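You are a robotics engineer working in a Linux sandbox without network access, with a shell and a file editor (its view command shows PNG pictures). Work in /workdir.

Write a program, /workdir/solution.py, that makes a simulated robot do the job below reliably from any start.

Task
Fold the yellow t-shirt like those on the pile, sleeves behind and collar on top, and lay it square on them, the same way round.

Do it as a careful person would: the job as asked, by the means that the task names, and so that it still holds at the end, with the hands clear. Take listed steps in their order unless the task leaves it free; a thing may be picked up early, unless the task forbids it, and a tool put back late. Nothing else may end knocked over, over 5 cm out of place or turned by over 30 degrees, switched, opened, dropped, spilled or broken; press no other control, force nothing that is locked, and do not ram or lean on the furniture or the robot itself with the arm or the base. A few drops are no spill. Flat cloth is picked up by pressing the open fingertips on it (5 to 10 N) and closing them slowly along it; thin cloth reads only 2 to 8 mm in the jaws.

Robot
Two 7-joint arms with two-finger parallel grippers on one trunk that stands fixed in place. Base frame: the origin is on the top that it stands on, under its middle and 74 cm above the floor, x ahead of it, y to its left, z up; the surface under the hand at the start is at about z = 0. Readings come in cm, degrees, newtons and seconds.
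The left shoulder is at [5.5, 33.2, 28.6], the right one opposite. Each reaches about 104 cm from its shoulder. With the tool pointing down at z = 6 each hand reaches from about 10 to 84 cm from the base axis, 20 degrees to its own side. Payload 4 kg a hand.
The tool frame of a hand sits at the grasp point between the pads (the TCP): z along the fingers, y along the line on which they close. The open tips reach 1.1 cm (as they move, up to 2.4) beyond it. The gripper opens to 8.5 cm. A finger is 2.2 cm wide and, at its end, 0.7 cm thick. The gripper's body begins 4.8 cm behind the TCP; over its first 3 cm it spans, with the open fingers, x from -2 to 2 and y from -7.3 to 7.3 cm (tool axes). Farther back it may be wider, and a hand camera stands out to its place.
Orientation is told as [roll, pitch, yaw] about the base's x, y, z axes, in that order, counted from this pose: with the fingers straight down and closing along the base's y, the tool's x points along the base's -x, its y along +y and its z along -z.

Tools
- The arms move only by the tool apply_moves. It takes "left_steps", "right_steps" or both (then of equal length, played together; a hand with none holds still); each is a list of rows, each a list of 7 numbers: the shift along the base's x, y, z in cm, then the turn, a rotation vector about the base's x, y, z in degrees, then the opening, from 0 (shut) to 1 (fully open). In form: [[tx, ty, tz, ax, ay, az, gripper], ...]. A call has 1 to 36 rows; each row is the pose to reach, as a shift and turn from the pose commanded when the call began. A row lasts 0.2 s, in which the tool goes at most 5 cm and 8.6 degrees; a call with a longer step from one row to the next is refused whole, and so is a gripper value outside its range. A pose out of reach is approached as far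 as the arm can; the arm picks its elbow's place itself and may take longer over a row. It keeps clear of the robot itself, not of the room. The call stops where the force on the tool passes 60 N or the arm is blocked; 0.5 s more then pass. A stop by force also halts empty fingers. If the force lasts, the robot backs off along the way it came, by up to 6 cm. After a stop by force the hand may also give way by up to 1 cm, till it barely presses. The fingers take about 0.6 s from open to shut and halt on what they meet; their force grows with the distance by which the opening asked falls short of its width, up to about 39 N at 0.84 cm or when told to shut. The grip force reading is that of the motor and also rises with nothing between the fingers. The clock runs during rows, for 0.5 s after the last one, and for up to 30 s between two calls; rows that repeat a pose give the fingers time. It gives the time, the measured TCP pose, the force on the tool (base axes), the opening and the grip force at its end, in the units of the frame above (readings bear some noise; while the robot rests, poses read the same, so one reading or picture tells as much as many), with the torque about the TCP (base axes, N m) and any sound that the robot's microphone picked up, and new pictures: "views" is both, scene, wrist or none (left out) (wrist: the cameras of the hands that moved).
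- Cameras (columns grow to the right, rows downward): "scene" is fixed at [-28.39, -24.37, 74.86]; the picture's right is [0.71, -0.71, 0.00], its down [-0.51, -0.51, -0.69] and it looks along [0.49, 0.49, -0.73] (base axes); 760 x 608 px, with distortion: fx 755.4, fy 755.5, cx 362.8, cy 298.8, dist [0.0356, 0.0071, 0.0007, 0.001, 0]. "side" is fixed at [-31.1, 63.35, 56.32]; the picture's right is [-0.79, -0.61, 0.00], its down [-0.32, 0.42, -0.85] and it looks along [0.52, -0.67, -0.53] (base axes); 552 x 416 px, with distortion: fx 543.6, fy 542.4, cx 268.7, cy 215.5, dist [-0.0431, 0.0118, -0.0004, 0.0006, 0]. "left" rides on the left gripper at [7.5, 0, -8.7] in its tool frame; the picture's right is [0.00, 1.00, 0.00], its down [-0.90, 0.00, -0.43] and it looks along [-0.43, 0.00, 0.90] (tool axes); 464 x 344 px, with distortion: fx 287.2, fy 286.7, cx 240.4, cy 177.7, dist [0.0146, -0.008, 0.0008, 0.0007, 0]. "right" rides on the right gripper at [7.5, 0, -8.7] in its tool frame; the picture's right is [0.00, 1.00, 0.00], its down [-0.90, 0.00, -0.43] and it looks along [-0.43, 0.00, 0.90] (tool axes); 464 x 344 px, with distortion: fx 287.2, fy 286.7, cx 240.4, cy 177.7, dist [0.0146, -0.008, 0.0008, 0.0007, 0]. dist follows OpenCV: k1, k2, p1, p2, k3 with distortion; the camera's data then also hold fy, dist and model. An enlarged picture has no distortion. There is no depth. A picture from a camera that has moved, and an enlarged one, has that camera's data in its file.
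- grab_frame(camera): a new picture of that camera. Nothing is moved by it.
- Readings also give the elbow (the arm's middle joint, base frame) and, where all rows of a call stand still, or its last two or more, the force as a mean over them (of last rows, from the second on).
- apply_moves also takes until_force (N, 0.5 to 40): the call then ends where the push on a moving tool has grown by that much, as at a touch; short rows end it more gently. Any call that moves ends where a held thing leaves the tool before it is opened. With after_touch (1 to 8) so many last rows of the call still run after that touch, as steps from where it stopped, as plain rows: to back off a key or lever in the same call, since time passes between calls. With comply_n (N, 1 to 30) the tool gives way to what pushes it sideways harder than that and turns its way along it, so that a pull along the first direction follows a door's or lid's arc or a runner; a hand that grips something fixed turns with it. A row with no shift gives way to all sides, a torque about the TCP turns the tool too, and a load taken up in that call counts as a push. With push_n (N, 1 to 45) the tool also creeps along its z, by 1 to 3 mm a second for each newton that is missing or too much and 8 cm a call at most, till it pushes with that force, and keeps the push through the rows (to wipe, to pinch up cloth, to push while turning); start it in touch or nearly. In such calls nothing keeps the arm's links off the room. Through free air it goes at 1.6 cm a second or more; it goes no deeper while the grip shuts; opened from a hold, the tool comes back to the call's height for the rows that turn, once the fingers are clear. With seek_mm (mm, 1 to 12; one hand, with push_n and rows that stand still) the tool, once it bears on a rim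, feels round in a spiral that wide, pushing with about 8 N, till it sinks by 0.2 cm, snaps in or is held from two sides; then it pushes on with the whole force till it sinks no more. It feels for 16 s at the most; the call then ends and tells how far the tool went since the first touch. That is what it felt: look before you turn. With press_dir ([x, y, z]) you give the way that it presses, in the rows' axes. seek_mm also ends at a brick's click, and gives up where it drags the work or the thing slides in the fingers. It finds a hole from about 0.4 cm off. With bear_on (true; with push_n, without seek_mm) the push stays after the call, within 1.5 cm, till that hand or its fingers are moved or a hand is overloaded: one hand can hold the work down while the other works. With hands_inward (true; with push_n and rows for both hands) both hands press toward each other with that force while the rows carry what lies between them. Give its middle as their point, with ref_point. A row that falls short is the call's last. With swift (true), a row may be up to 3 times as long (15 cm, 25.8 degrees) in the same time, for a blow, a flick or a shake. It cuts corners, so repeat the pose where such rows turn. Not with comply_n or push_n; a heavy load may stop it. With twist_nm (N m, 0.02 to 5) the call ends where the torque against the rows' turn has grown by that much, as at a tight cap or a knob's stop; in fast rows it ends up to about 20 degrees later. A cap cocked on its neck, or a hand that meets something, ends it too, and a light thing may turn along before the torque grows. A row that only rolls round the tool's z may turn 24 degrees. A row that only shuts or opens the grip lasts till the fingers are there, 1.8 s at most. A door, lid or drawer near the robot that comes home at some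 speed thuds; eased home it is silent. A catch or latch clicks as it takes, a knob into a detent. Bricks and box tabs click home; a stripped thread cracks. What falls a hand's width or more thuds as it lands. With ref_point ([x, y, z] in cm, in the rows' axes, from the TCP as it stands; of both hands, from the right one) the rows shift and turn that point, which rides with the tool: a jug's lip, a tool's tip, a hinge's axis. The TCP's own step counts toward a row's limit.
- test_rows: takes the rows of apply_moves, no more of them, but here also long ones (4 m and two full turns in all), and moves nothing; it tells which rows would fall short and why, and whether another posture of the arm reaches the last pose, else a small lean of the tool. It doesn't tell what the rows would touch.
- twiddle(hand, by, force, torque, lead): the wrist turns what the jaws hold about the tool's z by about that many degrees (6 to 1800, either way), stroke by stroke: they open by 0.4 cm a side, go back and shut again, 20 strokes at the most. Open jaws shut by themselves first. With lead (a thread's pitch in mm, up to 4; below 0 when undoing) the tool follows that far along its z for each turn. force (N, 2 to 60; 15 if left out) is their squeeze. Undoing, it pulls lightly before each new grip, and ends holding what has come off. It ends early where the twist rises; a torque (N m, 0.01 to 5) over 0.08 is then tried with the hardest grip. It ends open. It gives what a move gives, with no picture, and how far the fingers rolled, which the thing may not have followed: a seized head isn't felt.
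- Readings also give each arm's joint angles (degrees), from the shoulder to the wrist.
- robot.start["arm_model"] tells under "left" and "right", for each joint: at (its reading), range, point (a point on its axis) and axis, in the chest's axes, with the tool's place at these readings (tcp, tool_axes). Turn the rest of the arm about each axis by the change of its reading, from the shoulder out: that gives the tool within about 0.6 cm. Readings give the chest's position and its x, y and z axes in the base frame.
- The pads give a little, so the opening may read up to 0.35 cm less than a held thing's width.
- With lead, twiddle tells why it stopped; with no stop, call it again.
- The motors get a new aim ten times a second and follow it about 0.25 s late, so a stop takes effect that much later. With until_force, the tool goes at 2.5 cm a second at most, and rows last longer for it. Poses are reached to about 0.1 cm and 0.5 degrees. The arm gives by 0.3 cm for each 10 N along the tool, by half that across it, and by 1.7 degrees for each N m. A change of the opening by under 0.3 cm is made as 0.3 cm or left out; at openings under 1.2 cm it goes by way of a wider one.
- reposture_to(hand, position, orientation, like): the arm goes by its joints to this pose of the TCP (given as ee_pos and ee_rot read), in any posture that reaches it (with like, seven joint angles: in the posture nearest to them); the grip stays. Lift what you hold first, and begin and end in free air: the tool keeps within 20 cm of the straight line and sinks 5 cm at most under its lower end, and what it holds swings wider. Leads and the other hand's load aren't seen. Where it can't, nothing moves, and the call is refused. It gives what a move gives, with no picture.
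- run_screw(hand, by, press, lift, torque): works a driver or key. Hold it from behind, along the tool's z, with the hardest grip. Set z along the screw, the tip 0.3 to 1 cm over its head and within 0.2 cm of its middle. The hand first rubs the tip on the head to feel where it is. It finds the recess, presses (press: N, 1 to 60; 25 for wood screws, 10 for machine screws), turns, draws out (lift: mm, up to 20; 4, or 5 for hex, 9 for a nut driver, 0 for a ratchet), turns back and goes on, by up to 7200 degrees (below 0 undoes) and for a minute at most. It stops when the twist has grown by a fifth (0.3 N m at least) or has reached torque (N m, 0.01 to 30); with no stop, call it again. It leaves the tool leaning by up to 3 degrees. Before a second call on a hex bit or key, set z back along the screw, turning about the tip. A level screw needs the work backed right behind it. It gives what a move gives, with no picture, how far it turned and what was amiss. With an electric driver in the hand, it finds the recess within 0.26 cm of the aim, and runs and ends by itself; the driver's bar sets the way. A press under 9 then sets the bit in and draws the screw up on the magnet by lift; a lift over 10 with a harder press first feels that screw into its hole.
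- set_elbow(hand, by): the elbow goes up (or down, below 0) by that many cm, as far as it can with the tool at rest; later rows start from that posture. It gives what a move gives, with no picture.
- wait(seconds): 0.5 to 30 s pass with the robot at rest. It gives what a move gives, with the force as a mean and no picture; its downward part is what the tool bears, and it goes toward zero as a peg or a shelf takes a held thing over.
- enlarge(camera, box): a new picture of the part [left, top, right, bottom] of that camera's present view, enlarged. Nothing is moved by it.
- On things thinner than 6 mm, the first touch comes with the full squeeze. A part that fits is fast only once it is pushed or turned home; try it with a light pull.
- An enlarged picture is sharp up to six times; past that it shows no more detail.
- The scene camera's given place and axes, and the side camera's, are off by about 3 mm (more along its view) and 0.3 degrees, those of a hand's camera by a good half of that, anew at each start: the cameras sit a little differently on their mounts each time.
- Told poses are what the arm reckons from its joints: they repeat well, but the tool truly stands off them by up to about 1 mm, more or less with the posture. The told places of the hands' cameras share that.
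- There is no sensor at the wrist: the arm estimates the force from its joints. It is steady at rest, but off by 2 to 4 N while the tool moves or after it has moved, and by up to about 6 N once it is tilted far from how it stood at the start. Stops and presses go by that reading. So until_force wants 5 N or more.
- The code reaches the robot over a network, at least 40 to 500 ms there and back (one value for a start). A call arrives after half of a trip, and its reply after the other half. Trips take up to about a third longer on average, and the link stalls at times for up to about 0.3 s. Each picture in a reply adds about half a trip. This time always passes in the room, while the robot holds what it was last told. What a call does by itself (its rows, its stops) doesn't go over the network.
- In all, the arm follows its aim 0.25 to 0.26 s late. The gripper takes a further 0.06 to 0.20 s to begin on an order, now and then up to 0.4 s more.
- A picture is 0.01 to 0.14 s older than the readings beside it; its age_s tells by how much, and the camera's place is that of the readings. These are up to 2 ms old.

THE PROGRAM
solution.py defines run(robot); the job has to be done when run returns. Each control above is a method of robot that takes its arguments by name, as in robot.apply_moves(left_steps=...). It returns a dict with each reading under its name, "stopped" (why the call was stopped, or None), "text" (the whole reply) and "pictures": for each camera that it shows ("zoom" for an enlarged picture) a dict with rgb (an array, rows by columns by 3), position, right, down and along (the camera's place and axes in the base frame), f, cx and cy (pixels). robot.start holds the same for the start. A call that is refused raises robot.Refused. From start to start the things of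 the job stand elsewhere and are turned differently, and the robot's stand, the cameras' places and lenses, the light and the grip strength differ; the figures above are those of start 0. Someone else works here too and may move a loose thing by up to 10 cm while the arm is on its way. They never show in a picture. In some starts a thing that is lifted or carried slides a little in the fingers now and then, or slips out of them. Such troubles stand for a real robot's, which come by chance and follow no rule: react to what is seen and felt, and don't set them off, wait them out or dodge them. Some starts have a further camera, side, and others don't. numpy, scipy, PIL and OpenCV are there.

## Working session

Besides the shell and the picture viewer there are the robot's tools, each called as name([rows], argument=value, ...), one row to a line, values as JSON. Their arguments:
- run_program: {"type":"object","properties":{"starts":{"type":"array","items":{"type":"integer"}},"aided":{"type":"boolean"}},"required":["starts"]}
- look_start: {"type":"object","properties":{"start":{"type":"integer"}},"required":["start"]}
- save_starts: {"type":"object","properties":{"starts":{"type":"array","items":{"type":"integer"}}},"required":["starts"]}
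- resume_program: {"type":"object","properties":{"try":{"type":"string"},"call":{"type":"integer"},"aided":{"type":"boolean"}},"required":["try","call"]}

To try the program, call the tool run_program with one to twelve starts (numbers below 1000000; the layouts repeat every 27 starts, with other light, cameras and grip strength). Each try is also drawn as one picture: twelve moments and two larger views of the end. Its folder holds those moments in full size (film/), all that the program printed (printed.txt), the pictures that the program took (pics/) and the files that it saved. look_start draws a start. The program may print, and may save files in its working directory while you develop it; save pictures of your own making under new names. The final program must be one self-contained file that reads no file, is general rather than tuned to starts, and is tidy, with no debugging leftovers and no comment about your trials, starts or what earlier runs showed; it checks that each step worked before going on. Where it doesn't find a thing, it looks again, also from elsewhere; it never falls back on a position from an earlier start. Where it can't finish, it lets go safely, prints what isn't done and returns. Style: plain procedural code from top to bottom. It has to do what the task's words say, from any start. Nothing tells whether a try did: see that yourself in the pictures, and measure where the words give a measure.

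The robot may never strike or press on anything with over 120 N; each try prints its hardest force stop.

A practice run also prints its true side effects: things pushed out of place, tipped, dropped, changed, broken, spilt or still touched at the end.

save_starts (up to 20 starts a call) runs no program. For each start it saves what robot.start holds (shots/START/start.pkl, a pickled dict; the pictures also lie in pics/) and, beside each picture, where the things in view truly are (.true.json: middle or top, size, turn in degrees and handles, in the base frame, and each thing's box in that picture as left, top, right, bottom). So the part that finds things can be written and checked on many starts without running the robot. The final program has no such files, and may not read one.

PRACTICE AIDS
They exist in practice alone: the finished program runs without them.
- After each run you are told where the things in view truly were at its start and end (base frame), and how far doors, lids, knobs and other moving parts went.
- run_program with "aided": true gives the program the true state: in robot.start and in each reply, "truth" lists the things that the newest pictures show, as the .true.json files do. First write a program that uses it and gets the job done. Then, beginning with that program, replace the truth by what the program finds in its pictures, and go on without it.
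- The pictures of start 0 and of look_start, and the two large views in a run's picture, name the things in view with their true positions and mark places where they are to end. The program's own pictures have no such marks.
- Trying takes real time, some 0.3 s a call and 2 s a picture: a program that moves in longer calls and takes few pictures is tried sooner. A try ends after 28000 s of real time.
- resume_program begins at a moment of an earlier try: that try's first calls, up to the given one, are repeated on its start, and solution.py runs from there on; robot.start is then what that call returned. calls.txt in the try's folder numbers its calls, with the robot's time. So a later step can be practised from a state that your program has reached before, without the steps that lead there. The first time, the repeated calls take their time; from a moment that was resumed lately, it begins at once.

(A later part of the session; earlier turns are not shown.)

View /workdir/dev/v.png

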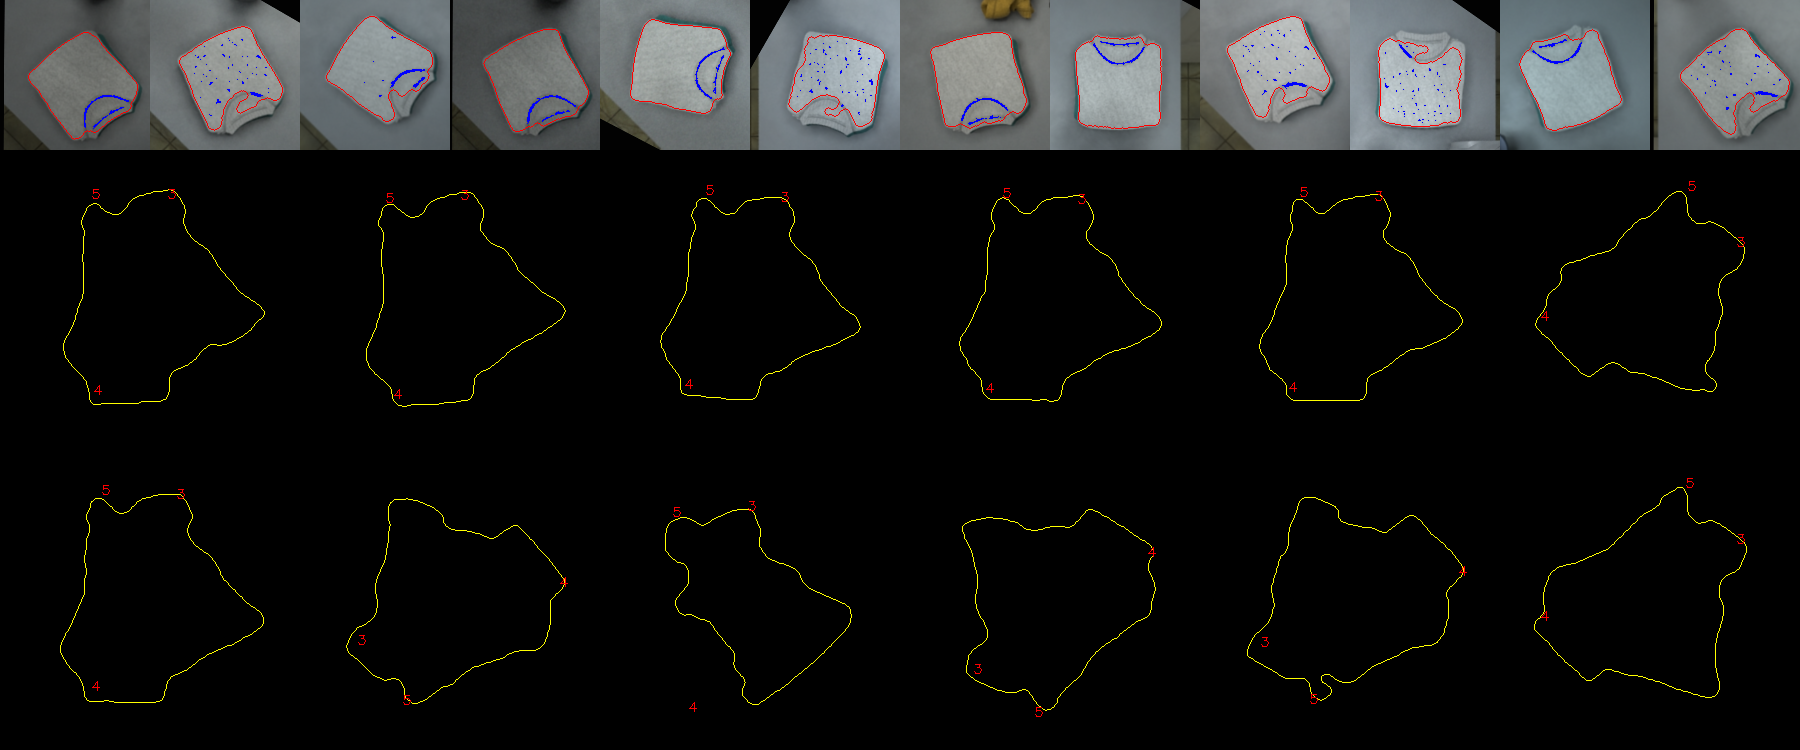

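```bash
cd /workdir; ls; ls dev; wc -l dev/*.py; cat dev/arm.py
```

```text
dev
pics
runs
shots
solution.py
start0
__pycache__
acts.py
arm.py
base0.py
base1.py
common.py
fake.py
kin.py
looks.py
m_a0.png
m_a1.png
m_b0.png
m_b1.png
m_l.png
m_r.png
mont.py
o.png
see.py
story.py
t1.py
t2.py
t3.py
t4.py
t5.py
t6.py
t7.py
t8.py
v.png
walls.py
  135 dev/acts.py
  475 dev/arm.py
   35 dev/base0.py
  124 dev/base1.py
   27 dev/common.py
   23 dev/fake.py
   35 dev/kin.py
   18 dev/looks.py
   20 dev/mont.py
  154 dev/see.py
   21 dev/story.py
   11 dev/t1.py
   19 dev/t2.py
   43 dev/t3.py
   15 dev/t4.py
   19 dev/t5.py
   38 dev/t6.py
   16 dev/t7.py
   36 dev/t8.py
    2 dev/walls.py
 1266 total
import numpy as np
import cv2
from scipy import ndimage
from scipy.spatial.transform import Rotation

HANDS = ("left", "right")
OTHER = {"left": "right", "right": "left"}
DOWN = np.diag([-1.0, 1.0, -1.0])      # tool axes at roll = pitch = yaw = 0
UP = np.array([0.0, 0.0, 1.0])
HOVER = 9.0                            # fingertip height for moves with empty hands
NEVER = 1e3                            # cost of what cannot be done

# Balls that cover an arm: (share of the link, radius) and (place in the tool frame, radius).
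UPPER_ARM = np.array([(0.0, 7.0), (0.25, 5.5), (0.5, 5.0), (0.75, 5.5), (1.0, 7.0)])
FOREARM = np.array([(0.28, 5.0), (0.52, 4.2), (0.76, 4.5), (1.0, 5.8)])
GRIPPER = np.array([(0, 0, -23, 4.5), (3.5, 2, -16, 4.2), (3.5, -2, -16, 4.2), (0, 0, -12, 4.3), (7.5, 0, -9, 2.3),
                    (0, 3, -6, 3.2), (0, -3, -6, 3.2), (0, 0, -1, 2.5)])
RADII = np.r_[UPPER_ARM[:, 1], FOREARM[:, 1], GRIPPER[:, 3]]
# Balls that cover the trunk: foot, plate, mast and head.
TRUNK = np.array([(0, 0, 3, 6.0)] + [(x, 0, 10, 3.8) for x in (-10, -5, 0, 4)]
                 + [(-16 * k / 18, 0, 10 + 60 * k / 18, 2.0) for k in range(19)] + [(-14, 0, 80, 8.0)])

now = {}                               # the robot, its last reply and what it was last told
room = {}                              # the wall, the table top and the pile


class Trouble(Exception):
    """A step that could not be done."""


# ---------------------------------------------------------------- geometry

def unit(v):
    return v / np.maximum(np.linalg.norm(v, axis=-1, keepdims=True), 1e-9)


def heading(v):
    return np.degrees(np.arctan2(v[..., 1], v[..., 0]))


def toward(angle):
    return np.stack([np.cos(np.radians(angle)), np.sin(np.radians(angle))], -1)


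def across(way):
    """The direction to the left of a level one."""
    return np.stack([-way[..., 1], way[..., 0]], -1)


def wrapped(angle):
    return (angle + 180) % 360 - 180


def at_height(xy, z):
    xy = np.asarray(xy, float)
    return np.concatenate([xy, np.broadcast_to(z, xy.shape[:-1])[..., None]], -1)


def turn(axis, degrees):
    """Rotation matrices about unit axes; both may be arrays."""
    k = np.cross(np.eye(3), np.asarray(axis, float)[..., None, :])
    a = np.radians(degrees)[..., None, None]
    return np.eye(3) + np.sin(a) * k + (1 - np.cos(a)) * (k @ k)


def tip_length(opening):
    """How far the fingertips reach beyond the TCP."""
    return np.interp(opening, [0, 0.4, 0.5, 0.6, 0.8, 1], [2.35, 2.27, 2.2, 2.08, 1.7, 1.1])


# ---------------------------------------------------------------- arm model

def read_arms(start):
    chest = np.array(start["chest position"])
    for hand in HANDS:
        model = {key: np.array(value, float) for key, value in start["arm_model"][hand].items()}
        model["point"] += chest
        model["tcp"] += chest
        model["axis"] = unit(model["axis"])
        model["tool_axes"] = Rotation.from_matrix(model["tool_axes"].T).as_matrix()
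        now[hand] = {"model": model, "opening": 1.0, "aim": None}
        points, axes, _, _ = forward(hand, np.zeros(7))
        model["sign"] = np.sign(axes.sum(1))
        model["shoulder"] = np.r_[points[0, :2], points[1, 2]]
        model["column"] = np.array([(*points[0, :2], z, 5.3) for z in (3, 9, 15, 21)])


def forward(hand, joints):
    """Joint places, joint axes, TCP and tool axes for an array of postures."""
    model = now[hand]["model"]
    frame = np.broadcast_to(np.eye(3), joints.shape[:-1] + (3, 3))
    shift, points, axes = 0, [], []
    for i in range(7):
        points.append(frame @ model["point"][i] + shift)
        axes.append(frame @ model["axis"][i])
        frame = frame @ turn(model["axis"][i], joints[..., i] - model["at"][i])
        shift = points[-1] - frame @ model["point"][i]
    return np.stack(points, -2), np.stack(axes, -2), frame @ model["tcp"] + shift, frame @ model["tool_axes"]


def inverse(hand, joints, tcp, tool, rounds):
    """Move postures to TCP poses with the least joint motion, as the arm does; also gives what is left."""
    low, high = now[hand]["model"]["range"].T
    for k in range(rounds + 1):
        points, axes, here, frame = forward(hand, joints)
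        twist = np.cross(frame, tool, axis=-2).sum(-1) / 2
        miss = np.concatenate([tcp - here, 30 * twist], -1)
        if k == rounds:
            return joints, np.linalg.norm(tcp - here, axis=-1) + 10 * np.linalg.norm(tool - frame, axis=(-1, -2))
        rates = np.concatenate([np.cross(axes, here[..., None, :] - points), 30 * axes], -1)
        step = np.degrees(rates @ np.linalg.solve(np.swapaxes(rates, -1, -2) @ rates + 4 * np.eye(6), miss[..., None]))[..., 0]
        joints = np.clip(joints + step / np.maximum(1, np.abs(step).max(-1, keepdims=True) / 25), low, high)


def postures_for(hand, tcp, tool, swing):
    """Elbow-up postures for TCP poses, with the elbow swung sideways by about `swing`."""
    model = now[hand]["model"]
    way = heading(tcp - 31 * tool[..., 2] - model["shoulder"])
    roll = wrapped(way - heading(tool[..., 1]) - 90)
    seed = np.stack(np.broadcast_arrays(way + swing / 2, 30, -0.7 * swing, 95, 0.3 * swing, 55, roll), -1)
    return inverse(hand, seed * model["sign"], tcp, tool, 14)


def balls(hand, joints):
    points, _, tcp, tool = forward(hand, joints)
    shoulder, elbow, wrist = (points[..., i, None, :] for i in (1, 3, 5))
    return np.concatenate([shoulder + (elbow - shoulder) * UPPER_ARM[:, :1], elbow + (wrist - elbow) * FOREARM[:, :1],
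                           tcp[..., None, :] + GRIPPER[:, :3] @ np.swapaxes(tool, -1, -2)], -2)


def gap(centres, radii, others, other_radii):
    """Least distance between two sets of balls."""
    square = ((centres ** 2).sum(-1)[..., :, None] + (others ** 2).sum(-1)[..., None, :]
              - 2 * centres @ np.swapaxes(others, -1, -2))
    return (np.sqrt(np.maximum(square, 0)) - radii[:, None] - other_radii).min((-1, -2))


def clearance(hand, body):
    """Distance of an arm's balls from the walls, the table, the trunk and both arms' columns."""
    fixed = np.r_[TRUNK, now[OTHER[hand]]["model"]["column"]]
    own = np.r_[now[hand]["model"]["column"], [(*now[hand]["model"]["shoulder"], 6.5)]]
    least = np.minimum(gap(body, RADII, fixed[:, :3], fixed[:, 3]), gap(body[..., 8:, :], RADII[8:], own[:, :3], own[:, 3]) - 2)
    least = np.minimum(least, gap(body[..., 10:, :], RADII[10:], body[..., 1:3, :], RADII[1:3]) - 1)
    least = np.minimum(least, (body[..., :-1, 2] - RADII[:-1]).min(-1))
    normals, distances = room["walls"]
    return np.minimum(least, (distances - 2 - body[..., :2] @ normals.T - RADII[:, None]).min((-1, -2)))


def crowding(distance):
    return np.where(distance < 0, NEVER - distance, np.maximum(4 - distance, 0) ** 2 / 4)


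def posture_cost(hand, joints, miss, body):
    low, high = now[hand]["model"]["range"].T
    margin = np.minimum(joints - low, high - joints).min(-1)
    return np.where((miss > 1) | (margin < 3), NEVER + miss, np.maximum(20 - margin, 0) ** 2 / 100) + crowding(clearance(hand, body))


def joints_now(hand):
    return np.array(now["reply"][hand + "_joint angles"], float)


# ---------------------------------------------------------------- planning of grips

def leaning(lean, yaw):
    """Tool axes with the fingers slanted toward the vector `lean`, by its length in degrees."""
    return turn(unit(np.cross(at_height(lean, 0), UP)), np.linalg.norm(lean, axis=-1)) @ turn(UP, yaw) @ DOWN


def grip_ways(hand, grip, partner):
    """Ways for one hand to carry out a grip, leaning as it needs to: costs, postures, tool axes and balls along its path."""
    spin = np.broadcast_to(grip.get("spin", 0), len(grip["path"]))
    skew, swing = (a.reshape(-1, 1) for a in np.meshgrid(np.arange(0.0, 360, 30), [0, -50, 50]))
    yaw = grip["closing"] - 90 + skew
    cost = grip.get("fussy", 24) * np.sin(np.radians(skew)) ** 2 + (swing / 80) ** 2
    changes = np.r_[[(0, 0)], 12 * toward(np.arange(0, 360, 60)), 24 * toward(np.arange(30, 360, 60))]
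    trail = []
    for k, tip in enumerate(grip["path"]):
        if k == 0:
            lean = toward(yaw) * np.array([0, -10, 10, -20, 20, -30, 30])[:, None]
        else:
            lean = lean + changes
            cost = cost + (changes ** 2).sum(1) / 2000
        tool = leaning(lean, yaw + spin[k])
        tcp = tip - tip_length(0) * tool[..., 2]
        joints, miss = postures_for(hand, tcp, tool, swing) if k == 0 else inverse(hand, joints, tcp, tool, 4)
        body = balls(hand, joints)
        cost = cost + posture_cost(hand, joints, miss, body) / 2 + (lean ** 2).sum(-1) / (2500 if k else 500)
        guess = 0
        if partner is not None:
            beside = partner["path"][k] + np.array([8, 16, 24, 32])[:, None] * UP
            guess = np.maximum(6 - gap(body, RADII, beside, 4.5), 0) ** 2 / 12
        alive = np.flatnonzero(cost.min(1) < cost.min() + 15)
        pick = alive[:, None], (cost + guess)[alive].argmin(1)[:, None]
        cost, lean, joints, yaw = cost[pick], lean[pick], joints[pick], yaw[alive]
        trail = [[part[alive] for part in step] for step in trail] + [[joints, tool[pick], body[pick]]]
        if cost.min() > NEVER / 2:
            return None
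    joints, tools, bodies = (np.concatenate(part, 1) for part in zip(*trail))
    above, miss = inverse(hand, joints[:, 0], at_height(grip["path"][0][:2], HOVER) - tip_length(0) * tools[:, 0, :, 2], tools[:, 0], 4)
    body = balls(hand, above)
    cost = cost[:, 0] + posture_cost(hand, above, miss, body) / 2 + np.abs(above - joints_now(hand)).max(1) / 300
    return cost, above, tools, np.concatenate([body[:, None], bodies], 1)


def plan_grips(grips):
    """Share one or two grips out among the hands; gives the cost and each hand's grip, first posture and tool axes."""
    best = (NEVER, None)
    for order in (HANDS, HANDS[::-1]):
        ways = []
        for hand, grip, partner in zip(order, grips, grips[::-1] if len(grips) == 2 else [None]):
            ways.append(grip_ways(hand, grip, partner))
            if ways[-1] is None or ways[-1][0].min() > best[0]:
                break
        else:
            cost = ways[0][0]
            if len(grips) == 2:
                apart = gap(ways[0][3][:, None], RADII, ways[1][3][None], RADII).min(-1)
                cost = cost[:, None] + ways[1][0] + crowding(apart - 0.5) + np.maximum(9 - apart, 0) / 3
            pick = np.unravel_index(cost.argmin(), cost.shape)
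            if cost[pick] < min(best[0], NEVER / 2):
                best = (cost[pick], {hand: dict(grip, joints=way[1][i], tools=way[2][i], bodies=way[3][i])
                                     for hand, grip, way, i in zip(order, grips, ways, pick)})
    return best


# ---------------------------------------------------------------- moving

def find_route(hand, start, goal, other_joints, margin):
    """Postures that lead one empty hand to the goal posture past the room and the other arm, or None."""
    other = balls(OTHER[hand], other_joints)
    low, high = now[hand]["model"]["range"].T
    weights = np.array([1, 1, 0.7, 0.8, 0.4, 0.5, 0.25])

    def free(joints):
        body = balls(hand, joints)
        return np.minimum(np.minimum(clearance(hand, body), gap(body, RADII, other, RADII) + 1.5 - margin), body[..., -1, 2] - HOVER - 0.5)

    if np.abs(goal - start).max() < 3:
        return []
    ends = free(np.stack([start, goal]))
    if ends[1] < -1:
        return None
    enough = min(1.5, ends.min() - 0.3)

    def linked(a, b):
        count = int(np.abs((b - a) * weights).max() / 5) + 3
        return free(np.linspace(a, b, count)).min(0) > enough

    if linked(start, goal):
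        return [goal]
    random = np.random.default_rng(0)
    trees = [[[start]], [[goal]]]
    for spread in (25, 40, 55, 70, 70, 70):
        stops = np.clip(start + (goal - start) * random.random((300, 1)) + random.normal(0, spread, (300, 7)) * weights, low + 8, high - 8)
        stops = stops[free(stops) > 2][:120]
        if not len(stops):
            continue
        joined = []
        for tree in trees:
            tips = np.array([branch[-1] for branch in tree])
            nearest = np.linalg.norm((stops[:, None] - tips) * weights, axis=-1).argmin(1)
            joined.append({i: tree[nearest[i]] + [stops[i]] for i in np.flatnonzero(linked(tips[nearest], stops))})
        routes = [joined[0][i] + joined[1][i][-2::-1] for i in joined[0] if i in joined[1]]
        if routes:
            return min(routes, key=lambda route: np.linalg.norm(np.diff(route, axis=0) * weights, axis=1).sum())[1:]
        for tree, branches in zip(trees, joined):
            tree += branches.values()
    return None


def follow_route(hand, route):
    for goal in route:
        start = joints_now(hand)
        hops = int(np.abs(goal - start)[:6].max() / 70) + 1
        for joints in np.linspace(start, goal, hops + 1)[1:]:
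            _, _, tcp, tool = forward(hand, joints)
            angles = Rotation.from_matrix(tool @ DOWN).as_euler("xyz", degrees=True)
            now["reply"] = now["robot"].reposture_to(hand=hand, position=tcp.tolist(), orientation=angles.tolist(), like=joints.tolist())
            now[hand]["aim"] = None
            note('hop', [hand], np.round(joints_now(hand) - joints), round(np.abs(goal - start).max() / hops))
            if now["reply"]["stopped"]:
                raise Trouble("the arm was stopped on its way")


def rest_postures(hand):
    """Drawn-in postures all round the shoulder, the nearest first."""
    way, out, z, roll = (a.ravel() for a in np.meshgrid(np.arange(-165.0, 166, 15), [30, 42], [14, 26], [-90, 0, 90]))
    tcp = at_height(now[hand]["model"]["shoulder"][:2] + out[:, None] * toward(way), z)
    joints, miss = postures_for(hand, tcp, turn(UP, way + 180 + roll) @ DOWN, 0 * way)
    cost = posture_cost(hand, joints, miss, balls(hand, joints))
    joints = joints[cost < 3]
    return joints[np.argsort((np.abs(joints - joints_now(hand)) * [2, 1, 1, 1, 1, 1, 0.3]).sum(1))]


def out_of_the_way(hand, bodies, spare=6.0):
    """The nearest drawn-in posture that keeps the spare distance, or most of it, from the other arm's balls."""
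    rests = np.r_[[joints_now(hand)], rest_postures(hand)]
    return rests[np.minimum(gap(balls(hand, rests)[:, None], RADII, bodies, RADII).min(1), spare).argmax()]


def take_postures(goals):
    """Bring the empty hands to the given postures, one after the other; an arm in the way draws back first. Tells whether it could."""
    for margin, drawn_back in ((4, 0), (4, 1), (4, 2), (1.5, 0), (1.5, 1), (1.5, 2)):
        for first, second in (HANDS, HANDS[::-1]):
            legs = [(hand, goals.get(hand, joints_now(hand))) for hand in (first, second)]
            for hand in (second, first)[:drawn_back]:
                sweep = balls(OTHER[hand], np.linspace(joints_now(OTHER[hand]), dict(legs)[OTHER[hand]], 6))
                legs.insert(0, (hand, out_of_the_way(hand, sweep, 10)))
            joints, routes = {hand: joints_now(hand) for hand in HANDS}, []
            for hand, goal in legs:
                routes.append(find_route(hand, joints[hand], goal, joints[OTHER[hand]], margin))
                joints[hand] = goal
                if routes[-1] is None:
                    break
            else:
                try:
                    for (hand, _), route in zip(legs, routes):
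                        follow_route(hand, route)
                    return True
                except now["robot"].Refused:
                    note('REFUSED', [], hand, margin, drawn_back)
                    continue
    return False


def aim_now(hand):
    """The pose that the hand was last told, or where it stands if it did not get there."""
    reply = now["reply"]
    return now[hand]["aim"] or (np.array(reply[hand + "_ee_pos"]),
                                Rotation.from_euler("xyz", reply[hand + "_ee_rot"], degrees=True).as_matrix() @ DOWN)


def move(legs, speed=4.0, **options):
    """Move hands through lists of (TCP, tool axes, opening), in step with each other; tells whether they arrived."""
    last = {hand: (*aim_now(hand), now[hand]["opening"]) for hand in legs}
    rows = {hand: [] for hand in legs}
    for goals in zip(*legs.values()):
        goals = dict(zip(legs, goals))
        turns = {hand: Rotation.from_matrix(goals[hand][1] @ last[hand][1].T).as_rotvec() for hand in legs}
        count = max(max(np.linalg.norm(goals[hand][0] - last[hand][0]) / speed, np.linalg.norm(turns[hand]) / 0.14) for hand in legs)
        for hand in legs:
            (tcp, tool, opening), (origin, frame) = last[hand], aim_now(hand)
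            for share in np.linspace(0, 1, int(count) + 2)[1:]:
                rotation = Rotation.from_rotvec(turns[hand] * share) * Rotation.from_matrix(tool @ frame.T)
                rows[hand].append(np.r_[tcp + (goals[hand][0] - tcp) * share - origin, rotation.as_rotvec(degrees=True),
                                        opening + (goals[hand][2] - opening) * share].tolist())
        last = goals
    if len(rows[hand]) > 36:
        half = len(legs[hand]) // 2
        return all(move({hand: leg[part] for hand, leg in legs.items()}, speed, **options) for part in (np.s_[:half], np.s_[half:]))
    reply = now["reply"] = now["robot"].apply_moves(**{hand + "_steps": rows[hand] for hand in legs}, **options)
    arrived = not reply["stopped"] and all(np.linalg.norm(last[hand][0] - reply[hand + "_ee_pos"]) < 1.2 for hand in legs)
    for hand in legs:
        now[hand].update(opening=last[hand][2], aim=last[hand][:2] if arrived else None)
    note('move', list(legs), arrived)
    return arrived


def fingertips_at(tip, tool, opening):
    """The goal of a move that puts the lowest edge of the fingertips at the height of `tip`."""
    low_edge = 0.9 * abs(tool[2, 0]) + (0.7 + 4.25 * opening) * abs(tool[2, 1])
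    return np.asarray(tip) - tip_length(opening) * tool[:, 2] + low_edge * UP, tool, opening


# ---------------------------------------------------------------- cameras

def project(picture, points):
    """Pixels and depths of points in the base frame."""
    offset = np.asarray(points, float) - picture["position"]
    depth = offset @ picture["along"]
    x, y = (offset @ picture[axis] / np.maximum(depth, 1e-6) for axis in ("right", "down"))
    square = x * x + y * y
    k1, k2, p1, p2, k3 = picture.get("dist", np.zeros(5))
    scale = 1 + square * (k1 + square * (k2 + square * k3))
    x, y = x * scale + 2 * p1 * x * y + p2 * (square + 2 * x * x), y * scale + p1 * (square + 2 * y * y) + 2 * p2 * x * y
    pixels = np.stack([picture["f"] * x + picture["cx"], picture.get("fy", picture["f"]) * y + picture["cy"]], -1)
    return np.where(((square < 2) & (depth > 0))[..., None], pixels, -10), depth


def sight_gap(eye, targets, centres, radii):
    """How far the lines from an eye to the targets pass from some balls."""
    rays = targets - eye[..., None, :]
    lengths = np.linalg.norm(rays, axis=-1)[..., None]
    offsets = centres - eye[..., None, :]
    along = unit(rays) @ np.swapaxes(offsets, -1, -2)
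    nearest = np.clip(along, 0, lengths)
    return (np.sqrt(np.maximum((offsets ** 2).sum(-1)[..., None, :] - 2 * nearest * along + nearest ** 2, 0)) - radii).min(-1)


def camera_mount(hand):
    """Place and axes (right, down, along) of a hand's camera in its tool frame."""
    start = now["robot"].start
    picture = start["pictures"][hand]
    tool = Rotation.from_euler("xyz", start[hand + "_ee_rot"], degrees=True).as_matrix() @ DOWN
    axes = np.array([picture[name] for name in ("right", "down", "along")]).T
    return tool.T @ (np.array(picture["position"]) - start[hand + "_ee_pos"]), tool.T @ axes


def in_frame(picture, pixels, on_hand):
    """Which pixels lie inside a picture and, for a hand's camera, clear of the open fingers."""
    height, width = picture["rgb"].shape[:2]
    column, row = pixels[..., 0], pixels[..., 1]
    lowest = np.where(np.abs(column - picture["cx"]) < 70, 0.85, 0.6) if on_hand else 0.99
    return (column > 4) & (column < width - 4) & (row > 4) & (row < lowest * height)


def plan_look(hand, targets, distance, upright, used):
    """Cost, posture and eye point from which a hand's camera sees the targets best."""
    place, axes = camera_mount(hand)
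    picture = now["robot"].start["pictures"][hand]
    slants = [(0, 0)] + [(tilt, way) for tilt in (12, 24, 36, 48) for way in range(0, 360, 45)]
    tilt, way, roll, far = np.array([(*slant, roll, far) for slant in slants for roll in range(0, 360, 30) for far in (1, 1.15, 1.3)], float).T
    camera = turn(at_height(toward(way), 0), tilt) @ turn(UP, roll) @ DOWN
    eye = targets.mean(0) - (distance * far)[:, None] * unit(camera @ [0, -0.2, 1])
    tool = camera @ axes.T
    joints, miss = postures_for(hand, eye - tool @ place, tool, 0 * tilt)
    body = balls(hand, joints)
    local = (targets - eye[:, None]) @ camera
    seen = in_frame(picture, picture["f"] * local[..., :2] / np.maximum(local[..., 2:], 1) + (picture["cx"], picture["cy"]), True)
    fixed = np.r_[TRUNK, now["left"]["model"]["column"], now["right"]["model"]["column"]]
    seen &= (sight_gap(eye, targets, fixed[:, :3], fixed[:, 3]) > 0) & (sight_gap(eye, targets, body[:, :9], RADII[:9]) > 0)
    cost = (posture_cost(hand, joints, miss, body) + 80 * (1 - seen.mean(1)) + upright * (tilt / 18) ** 2 + 3 * (far - 1)
            + np.abs(joints - joints_now(hand)).max(1) / 150)
    for earlier in used:
        cost += np.maximum(18 - np.linalg.norm((eye - earlier["position"])[:, :2], axis=1), 0)
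    return cost.min(), joints[cost.argmin()], eye[cost.argmin()]


def look_at(targets, distance, upright=1.0, used=()):
    """Take a picture of the targets with a hand's camera, away from where the used pictures were taken."""
    plans = {hand: plan_look(hand, targets, distance, upright, used) for hand in HANDS}
    for hand in sorted(HANDS, key=lambda hand: plans[hand][0]):
        cost, joints, eye = plans[hand]
        other = OTHER[hand]
        rests = np.r_[[joints_now(other)], rest_postures(other)]
        bodies = balls(other, rests)
        spare = np.minimum(sight_gap(eye, targets, bodies, RADII).min(1), gap(bodies, RADII, balls(hand, joints), RADII) - 3)
        pick = np.minimum(spare, 3).argmax()
        if cost < NEVER and take_postures({hand: joints, other: rests[pick]} if pick else {hand: joints}):
            note('look', [], hand, round(cost, 1))
            return seen_by(hand, now["robot"].grab_frame(camera=hand))
    raise Trouble("no place to look from")


def seen_by(camera, reply):
    """A camera's picture, with a mask of the pixels that the robot itself doesn't cover."""
    picture = dict(reply["pictures"][camera])
    rows, columns = np.indices(picture["rgb"].shape[:2])
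    clear = in_frame(picture, np.stack([columns, rows], -1), camera in HANDS).astype(np.uint8)
    parts = [TRUNK]
    for hand in HANDS:
        body = np.c_[balls(hand, joints_now(hand)), RADII][:9 if hand == camera else None]
        parts += [now[hand]["model"]["column"], body, (body[1:] + body[:-1]) / 2]
    parts = np.concatenate(parts)
    for pixel, depth, radius in zip(*project(picture, parts[:, :3]), parts[:, 3]):
        if depth > radius + 3 and tuple(pixel) != (-10, -10):
            cv2.circle(clear, tuple(pixel.astype(int).tolist()), int(picture["f"] * (radius + 0.5) / (depth - radius / 2)), 0, -1)
    picture["clear"] = clear
    return picture


import time
def note(tag, hands=(), *more):
    r = now['reply']; now.setdefault('t0', time.time())
    with open('log.txt', 'a') as f:
        print(f"[{time.time()-now['t0']:.0f}s t={r['t']}]", tag, *more, str(r['stopped'])[:90] if r['stopped'] and hands else '', file=f)
        if tag != 'hop':
            for h in hands: print('    ', h, r[h+'_ee_pos'], r[h+'_ee_rot'], 'F', r[h+'_contact_force'], 'open', r[h+'_opening'], np.round(r[h+'_joint angles']).astype(int).tolist(), file=f)
        if hands and 'short' in r['text']: print('     SHORT', [l for l in r['text'].split('\n') if 'short' in l], file=f)
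        for t in r.get('truth', []) or []:
            if 'yellow' in t['name']:
                if t != now.get('Y') and tag != 'hop': print('     own', t['own_corners'], 'neck', t['neck'], 'open', t['lies_open'], 'top', t['top_z'], file=f)
                now['Y'] = t
            if 'white' in t['name']: now['Wh'] = t
```

```bash
cd /workdir; cat dev/see.py; cat solution.py
```

```text
from arm import *

# ---------------------------------------------------------------- finding the room and the pile

MAP = 90                               # half the side of the room's map, which has cells of 1 cm


def top_view(picture, centre, half, cell, height=0.0):
    """A picture as if seen from straight above: the cells' places, their colours and which of them it shows."""
    steps = np.arange(-half, half, cell)
    places = np.stack(np.meshgrid(steps, steps, indexing="ij"), -1) + centre
    pixels = project(picture, at_height(places, height(places) if callable(height) else height))[0].astype(np.float32)
    smooth = cv2.GaussianBlur(picture["rgb"].astype(np.float32), (0, 0), max(0.7, 1.6 * cell))
    return places, cv2.remap(smooth, pixels, None, cv2.INTER_LINEAR) + 2, cv2.remap(picture["clear"], pixels, None, cv2.INTER_NEAREST) > 0


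def blueness(colours):
    """About 0.5 for grey, less for warm colours and least for yellow."""
    return colours[..., 2] / (colours[..., 0] + colours[..., 1])


def disc(radius):
    return np.hypot(*np.ogrid[-int(radius):int(radius) + 1, -int(radius):int(radius) + 1]) <= radius


def largest_blob(mask):
    labels, count = ndimage.label(mask)
    return ndimage.binary_fill_holes(labels == np.bincount(labels.ravel())[1:].argmax() + 1) if count else mask


def grey_cells(places, colours, shown):
    """The cells that have the colour of the table round the robot's foot."""
    near = shown & (np.linalg.norm(places, axis=-1) < 35)
    if near.sum() < 100:
        return np.zeros_like(shown)
    light, blue = colours.sum(-1), blueness(colours)
    return shown & (blue > 0.82 * np.percentile(blue[near], 85)) & (light > 0.35 * np.percentile(light[near], 70))


def find_wall(pictures):
    """Normal and distance of the wall, from the dark line where the table meets it; None if none shows."""
    normals = toward(np.arange(0, 360, 1.5))
    votes = np.zeros((len(normals), 2 * MAP))
    for picture in pictures:
        places, colours, shown = top_view(picture, (0, 0), MAP, 0.5)
        dip = cv2.morphologyEx(np.log(colours.sum(-1)), cv2.MORPH_BLACKHAT, disc(7).astype(np.uint8))
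        line = ndimage.binary_erosion(grey_cells(places, colours, shown), disc(5)) & (dip > 0.05)
        for row, distances in zip(votes, normals @ places[line].T):
            row += np.histogram(distances, 2 * MAP, (0, MAP), weights=np.minimum(dip[line], 0.25))[0]
    votes = ndimage.uniform_filter1d(votes, 3)
    votes[:, :50] = 0
    way, distance = np.unravel_index(votes.argmax(), votes.shape)
    now['dbg'] = (votes.max(), votes[normals @ normals[way] < 0.98].max())  # DEBUG
    return (normals[way], distance / 2) if votes.max() > 2 * votes[normals @ normals[way] < 0.98].max() else None


def map_table(pictures):
    """Note how far each cell lies inside the free table top; gives maps of how yellow and how light things on it are."""
    table, yellow, light, views = np.zeros((4, 2 * MAP, 2 * MAP))
    for picture in pictures:
        places, colours, shown = top_view(picture, (0, 0), MAP, 1.0)
        normals, distances = room["walls"]
        before = (places @ normals.T < distances).all(-1)
        grey, cloth = grey_cells(places, colours, shown) & before, shown & (blueness(colours) < 0.27)
        level = np.log(colours.sum(-1))
        floor = ndimage.minimum_filter(np.where(ndimage.binary_erosion(grey, disc(2)), ndimage.median_filter(level, 7), 99), 27)
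        light += np.where(grey, np.clip(level - ndimage.maximum_filter(np.where(grey, floor, 0), 27), 0, 0.35), 0)
        table += grey
        yellow += cloth * (0.35 - blueness(colours))
        views += shown
    views_or_one = np.maximum(views, 1)
    yellow, light = ndimage.gaussian_filter(yellow / views_or_one, 4), ndimage.gaussian_filter(light / views_or_one, 5)
    apart, nearest = ndimage.distance_transform_edt(views == 0, return_indices=True)
    top = (table > 0.7 * views)[tuple(nearest)] & (apart < 12) & before
    top = largest_blob(ndimage.binary_opening(top, disc(2)))
    top = largest_blob(ndimage.binary_closing(top | (yellow > 0.4 * yellow.max()), disc(5))) & before
    free = ndimage.distance_transform_edt(top) - ndimage.distance_transform_edt(~top)
    for *middle, _, radius in (TRUNK[0], now["left"]["model"]["column"][0], now["right"]["model"]["column"][0]):
        free = np.minimum(free, np.linalg.norm(places - middle, axis=-1) - radius + 0.5)
    room["free"] = free
    return yellow * (free > 0), light * (free > 4)


def free_around(points):
    """How far points of the table lie from its edges and from the robot's feet."""
    return ndimage.map_coordinates(room["free"], np.moveaxis(np.asarray(points) + MAP, -1, 0), order=1, cval=-MAP)


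def peak_of(chart):
    return np.array(np.unravel_index(chart.argmax(), chart.shape)) - float(MAP)


def pile_outline(picture, centre, height):
    """Middle, collar direction and size of the light top of the pile, or None if it doesn't show whole."""
    places, colours, shown = top_view(picture, centre, 24, 0.2, height)
    shown &= blueness(colours) > 0.36
    level = np.where(shown, np.log(colours.sum(-1)), 0).astype(np.float32)
    seamless = cv2.morphologyEx(level, cv2.MORPH_CLOSE, disc(4).astype(np.uint8))
    core = largest_blob(ndimage.binary_opening(seamless > np.percentile(seamless[np.linalg.norm(places - centre, axis=-1) < 13], 80) - 0.12, disc(8)))
    if not 150 < core.sum() * 0.04 < 600:
        return None
    away = ndimage.distance_transform_edt(~core)
    edge = (np.median(seamless[core]) + np.percentile(seamless[(away > 5) & (away < 10)], 75)) / 2
    blob = largest_blob(ndimage.binary_opening((seamless > edge) & (away < 20), disc(4)))
    if (ndimage.binary_dilation(blob, disc(3)) & ~shown).sum() > 200:
        return None
    points, inside = places[blob], ndimage.binary_erosion(blob, disc(4))
    seams = inside & (seamless - level > np.percentile((seamless - level)[inside], 97))
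    ways = toward(heading(places[seams].mean(0) - points.mean(0)) + np.arange(-40, 40, 0.5))
    way = ways[np.ptp(np.percentile(points[::2] @ across(ways).T, (2, 98), axis=0), axis=0).argmin()]
    axes = np.stack([way, across(way)])
    low, high = np.percentile(points @ axes.T, (0.2, 99.8), axis=0)
    now['dbg'] = (blob, seams, colours, np.linalg.norm(places[seams].mean(0) - points.mean(0)))  # DEBUG
    return {"middle": (low + high) / 2 @ axes, "way": way, "size": high - low, "height": height}


# ---------------------------------------------------------------- finding the shirt

CELL = 0.2


def on_pile(points, margin=0.0):
    pile = room["pile"]
    local = (np.asarray(points) - pile["middle"]) @ np.stack([pile["way"], across(pile["way"])], 1)
    return (np.abs(local) < pile["size"] / 2 + 0.5 + margin).all(-1)


def ground(points, margin=0.0):
    """Height of what cloth at these places lies on."""
    return on_pile(points, margin) * room["pile"]["top"]


def shirt_in(picture, centre, height):
    """The shirt's area and outline as points, how much of a print it shows, and whether the picture holds all of it."""
    places, colours, shown = top_view(picture, centre, 42, CELL, lambda places: ground(places) + height)
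    blue = blueness(colours)
    sure = shown & (blue < 0.22) & (free_around(places) > -8)
    cloth = shown & (blue < 0.31) & ndimage.binary_dilation(sure, disc(3))
    blob = largest_blob(ndimage.binary_opening(ndimage.binary_closing(cloth, disc(2)), disc(2)))
    if blob.sum() * CELL ** 2 < 100:
        return None
    contour = max(cv2.findContours(blob.astype(np.uint8), cv2.RETR_EXTERNAL, cv2.CHAIN_APPROX_NONE)[0], key=len)[:, 0]
    return {"area": places[blob], "outline": places[contour[:, 1], contour[:, 0]], "picture": picture,
            "print": places[blob & ~cloth & shown], "whole": (ndimage.binary_dilation(blob, disc(2)) & ~shown).sum() < 40}


def evenly(outline, step=0.25):
    """A closed outline, smoothed, anticlockwise and with evenly spaced points."""
    outline = ndimage.gaussian_filter1d(outline, 1.5, axis=0, mode="wrap")
    if (across(outline) * np.roll(outline, -1, 0)).sum() < 0:
        outline = outline[::-1]
    closed = np.r_[outline, outline[:1]]
    along = np.r_[0, np.linalg.norm(np.diff(closed, axis=0), axis=1).cumsum()]
    return np.stack([np.interp(np.arange(0, along[-1], step), along, closed[:, i]) for i in (0, 1)], 1)
import sys,pickle; sys.path.insert(0,'/workdir/dev')
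from acts import *; from walls import *
def ring(c,r,z=0): return at_height(np.array(c)+np.r_[[(0,0)],r*toward(np.arange(0,360,45))],z)
def main(robot,i=None):
    i=setup(robot)%27; P=[seen_by(c,robot.start) for c in robot.start['pictures']]
    body=np.concatenate([TRUNK]+[np.r_[np.c_[balls(h,joints_now(h)),RADII],now[h]['model']['column']] for h in HANDS])
    n=toward(np.arange(0,360,22.5)); room['walls']=(n,(body[:,:2]@n.T+body[:,3:]).max(0)+4)
    note('true gap',[],round(WALL[i][1]-(body[:,:2]@toward(WALL[i][0])+body[:,3]).max(),1))
    for way in (45,315,225,135):
        T=at_height([r*toward(way+d) for r in (15,30,45,60) for d in (-40,-20,0,20,40)],0)
        try: P.append(look_at(T,66,0.1))
        except Trouble as e: note('FAIL',[],way,e)
    room['walls']=(toward(WALL[i][0])[None],np.array([WALL[i][1]]))
    Q=[look_at(ring(now['Y']['centre'][:2],14),38),look_at(ring(now['Wh']['centre'][:2] if 'Wh' in now else PILE[i],15,3),36)]
    pickle.dump((P,Q,now['Y'],now.get('Wh')),open('views.pkl','wb'))
def run(robot): guarded(lambda:main(robot))
```

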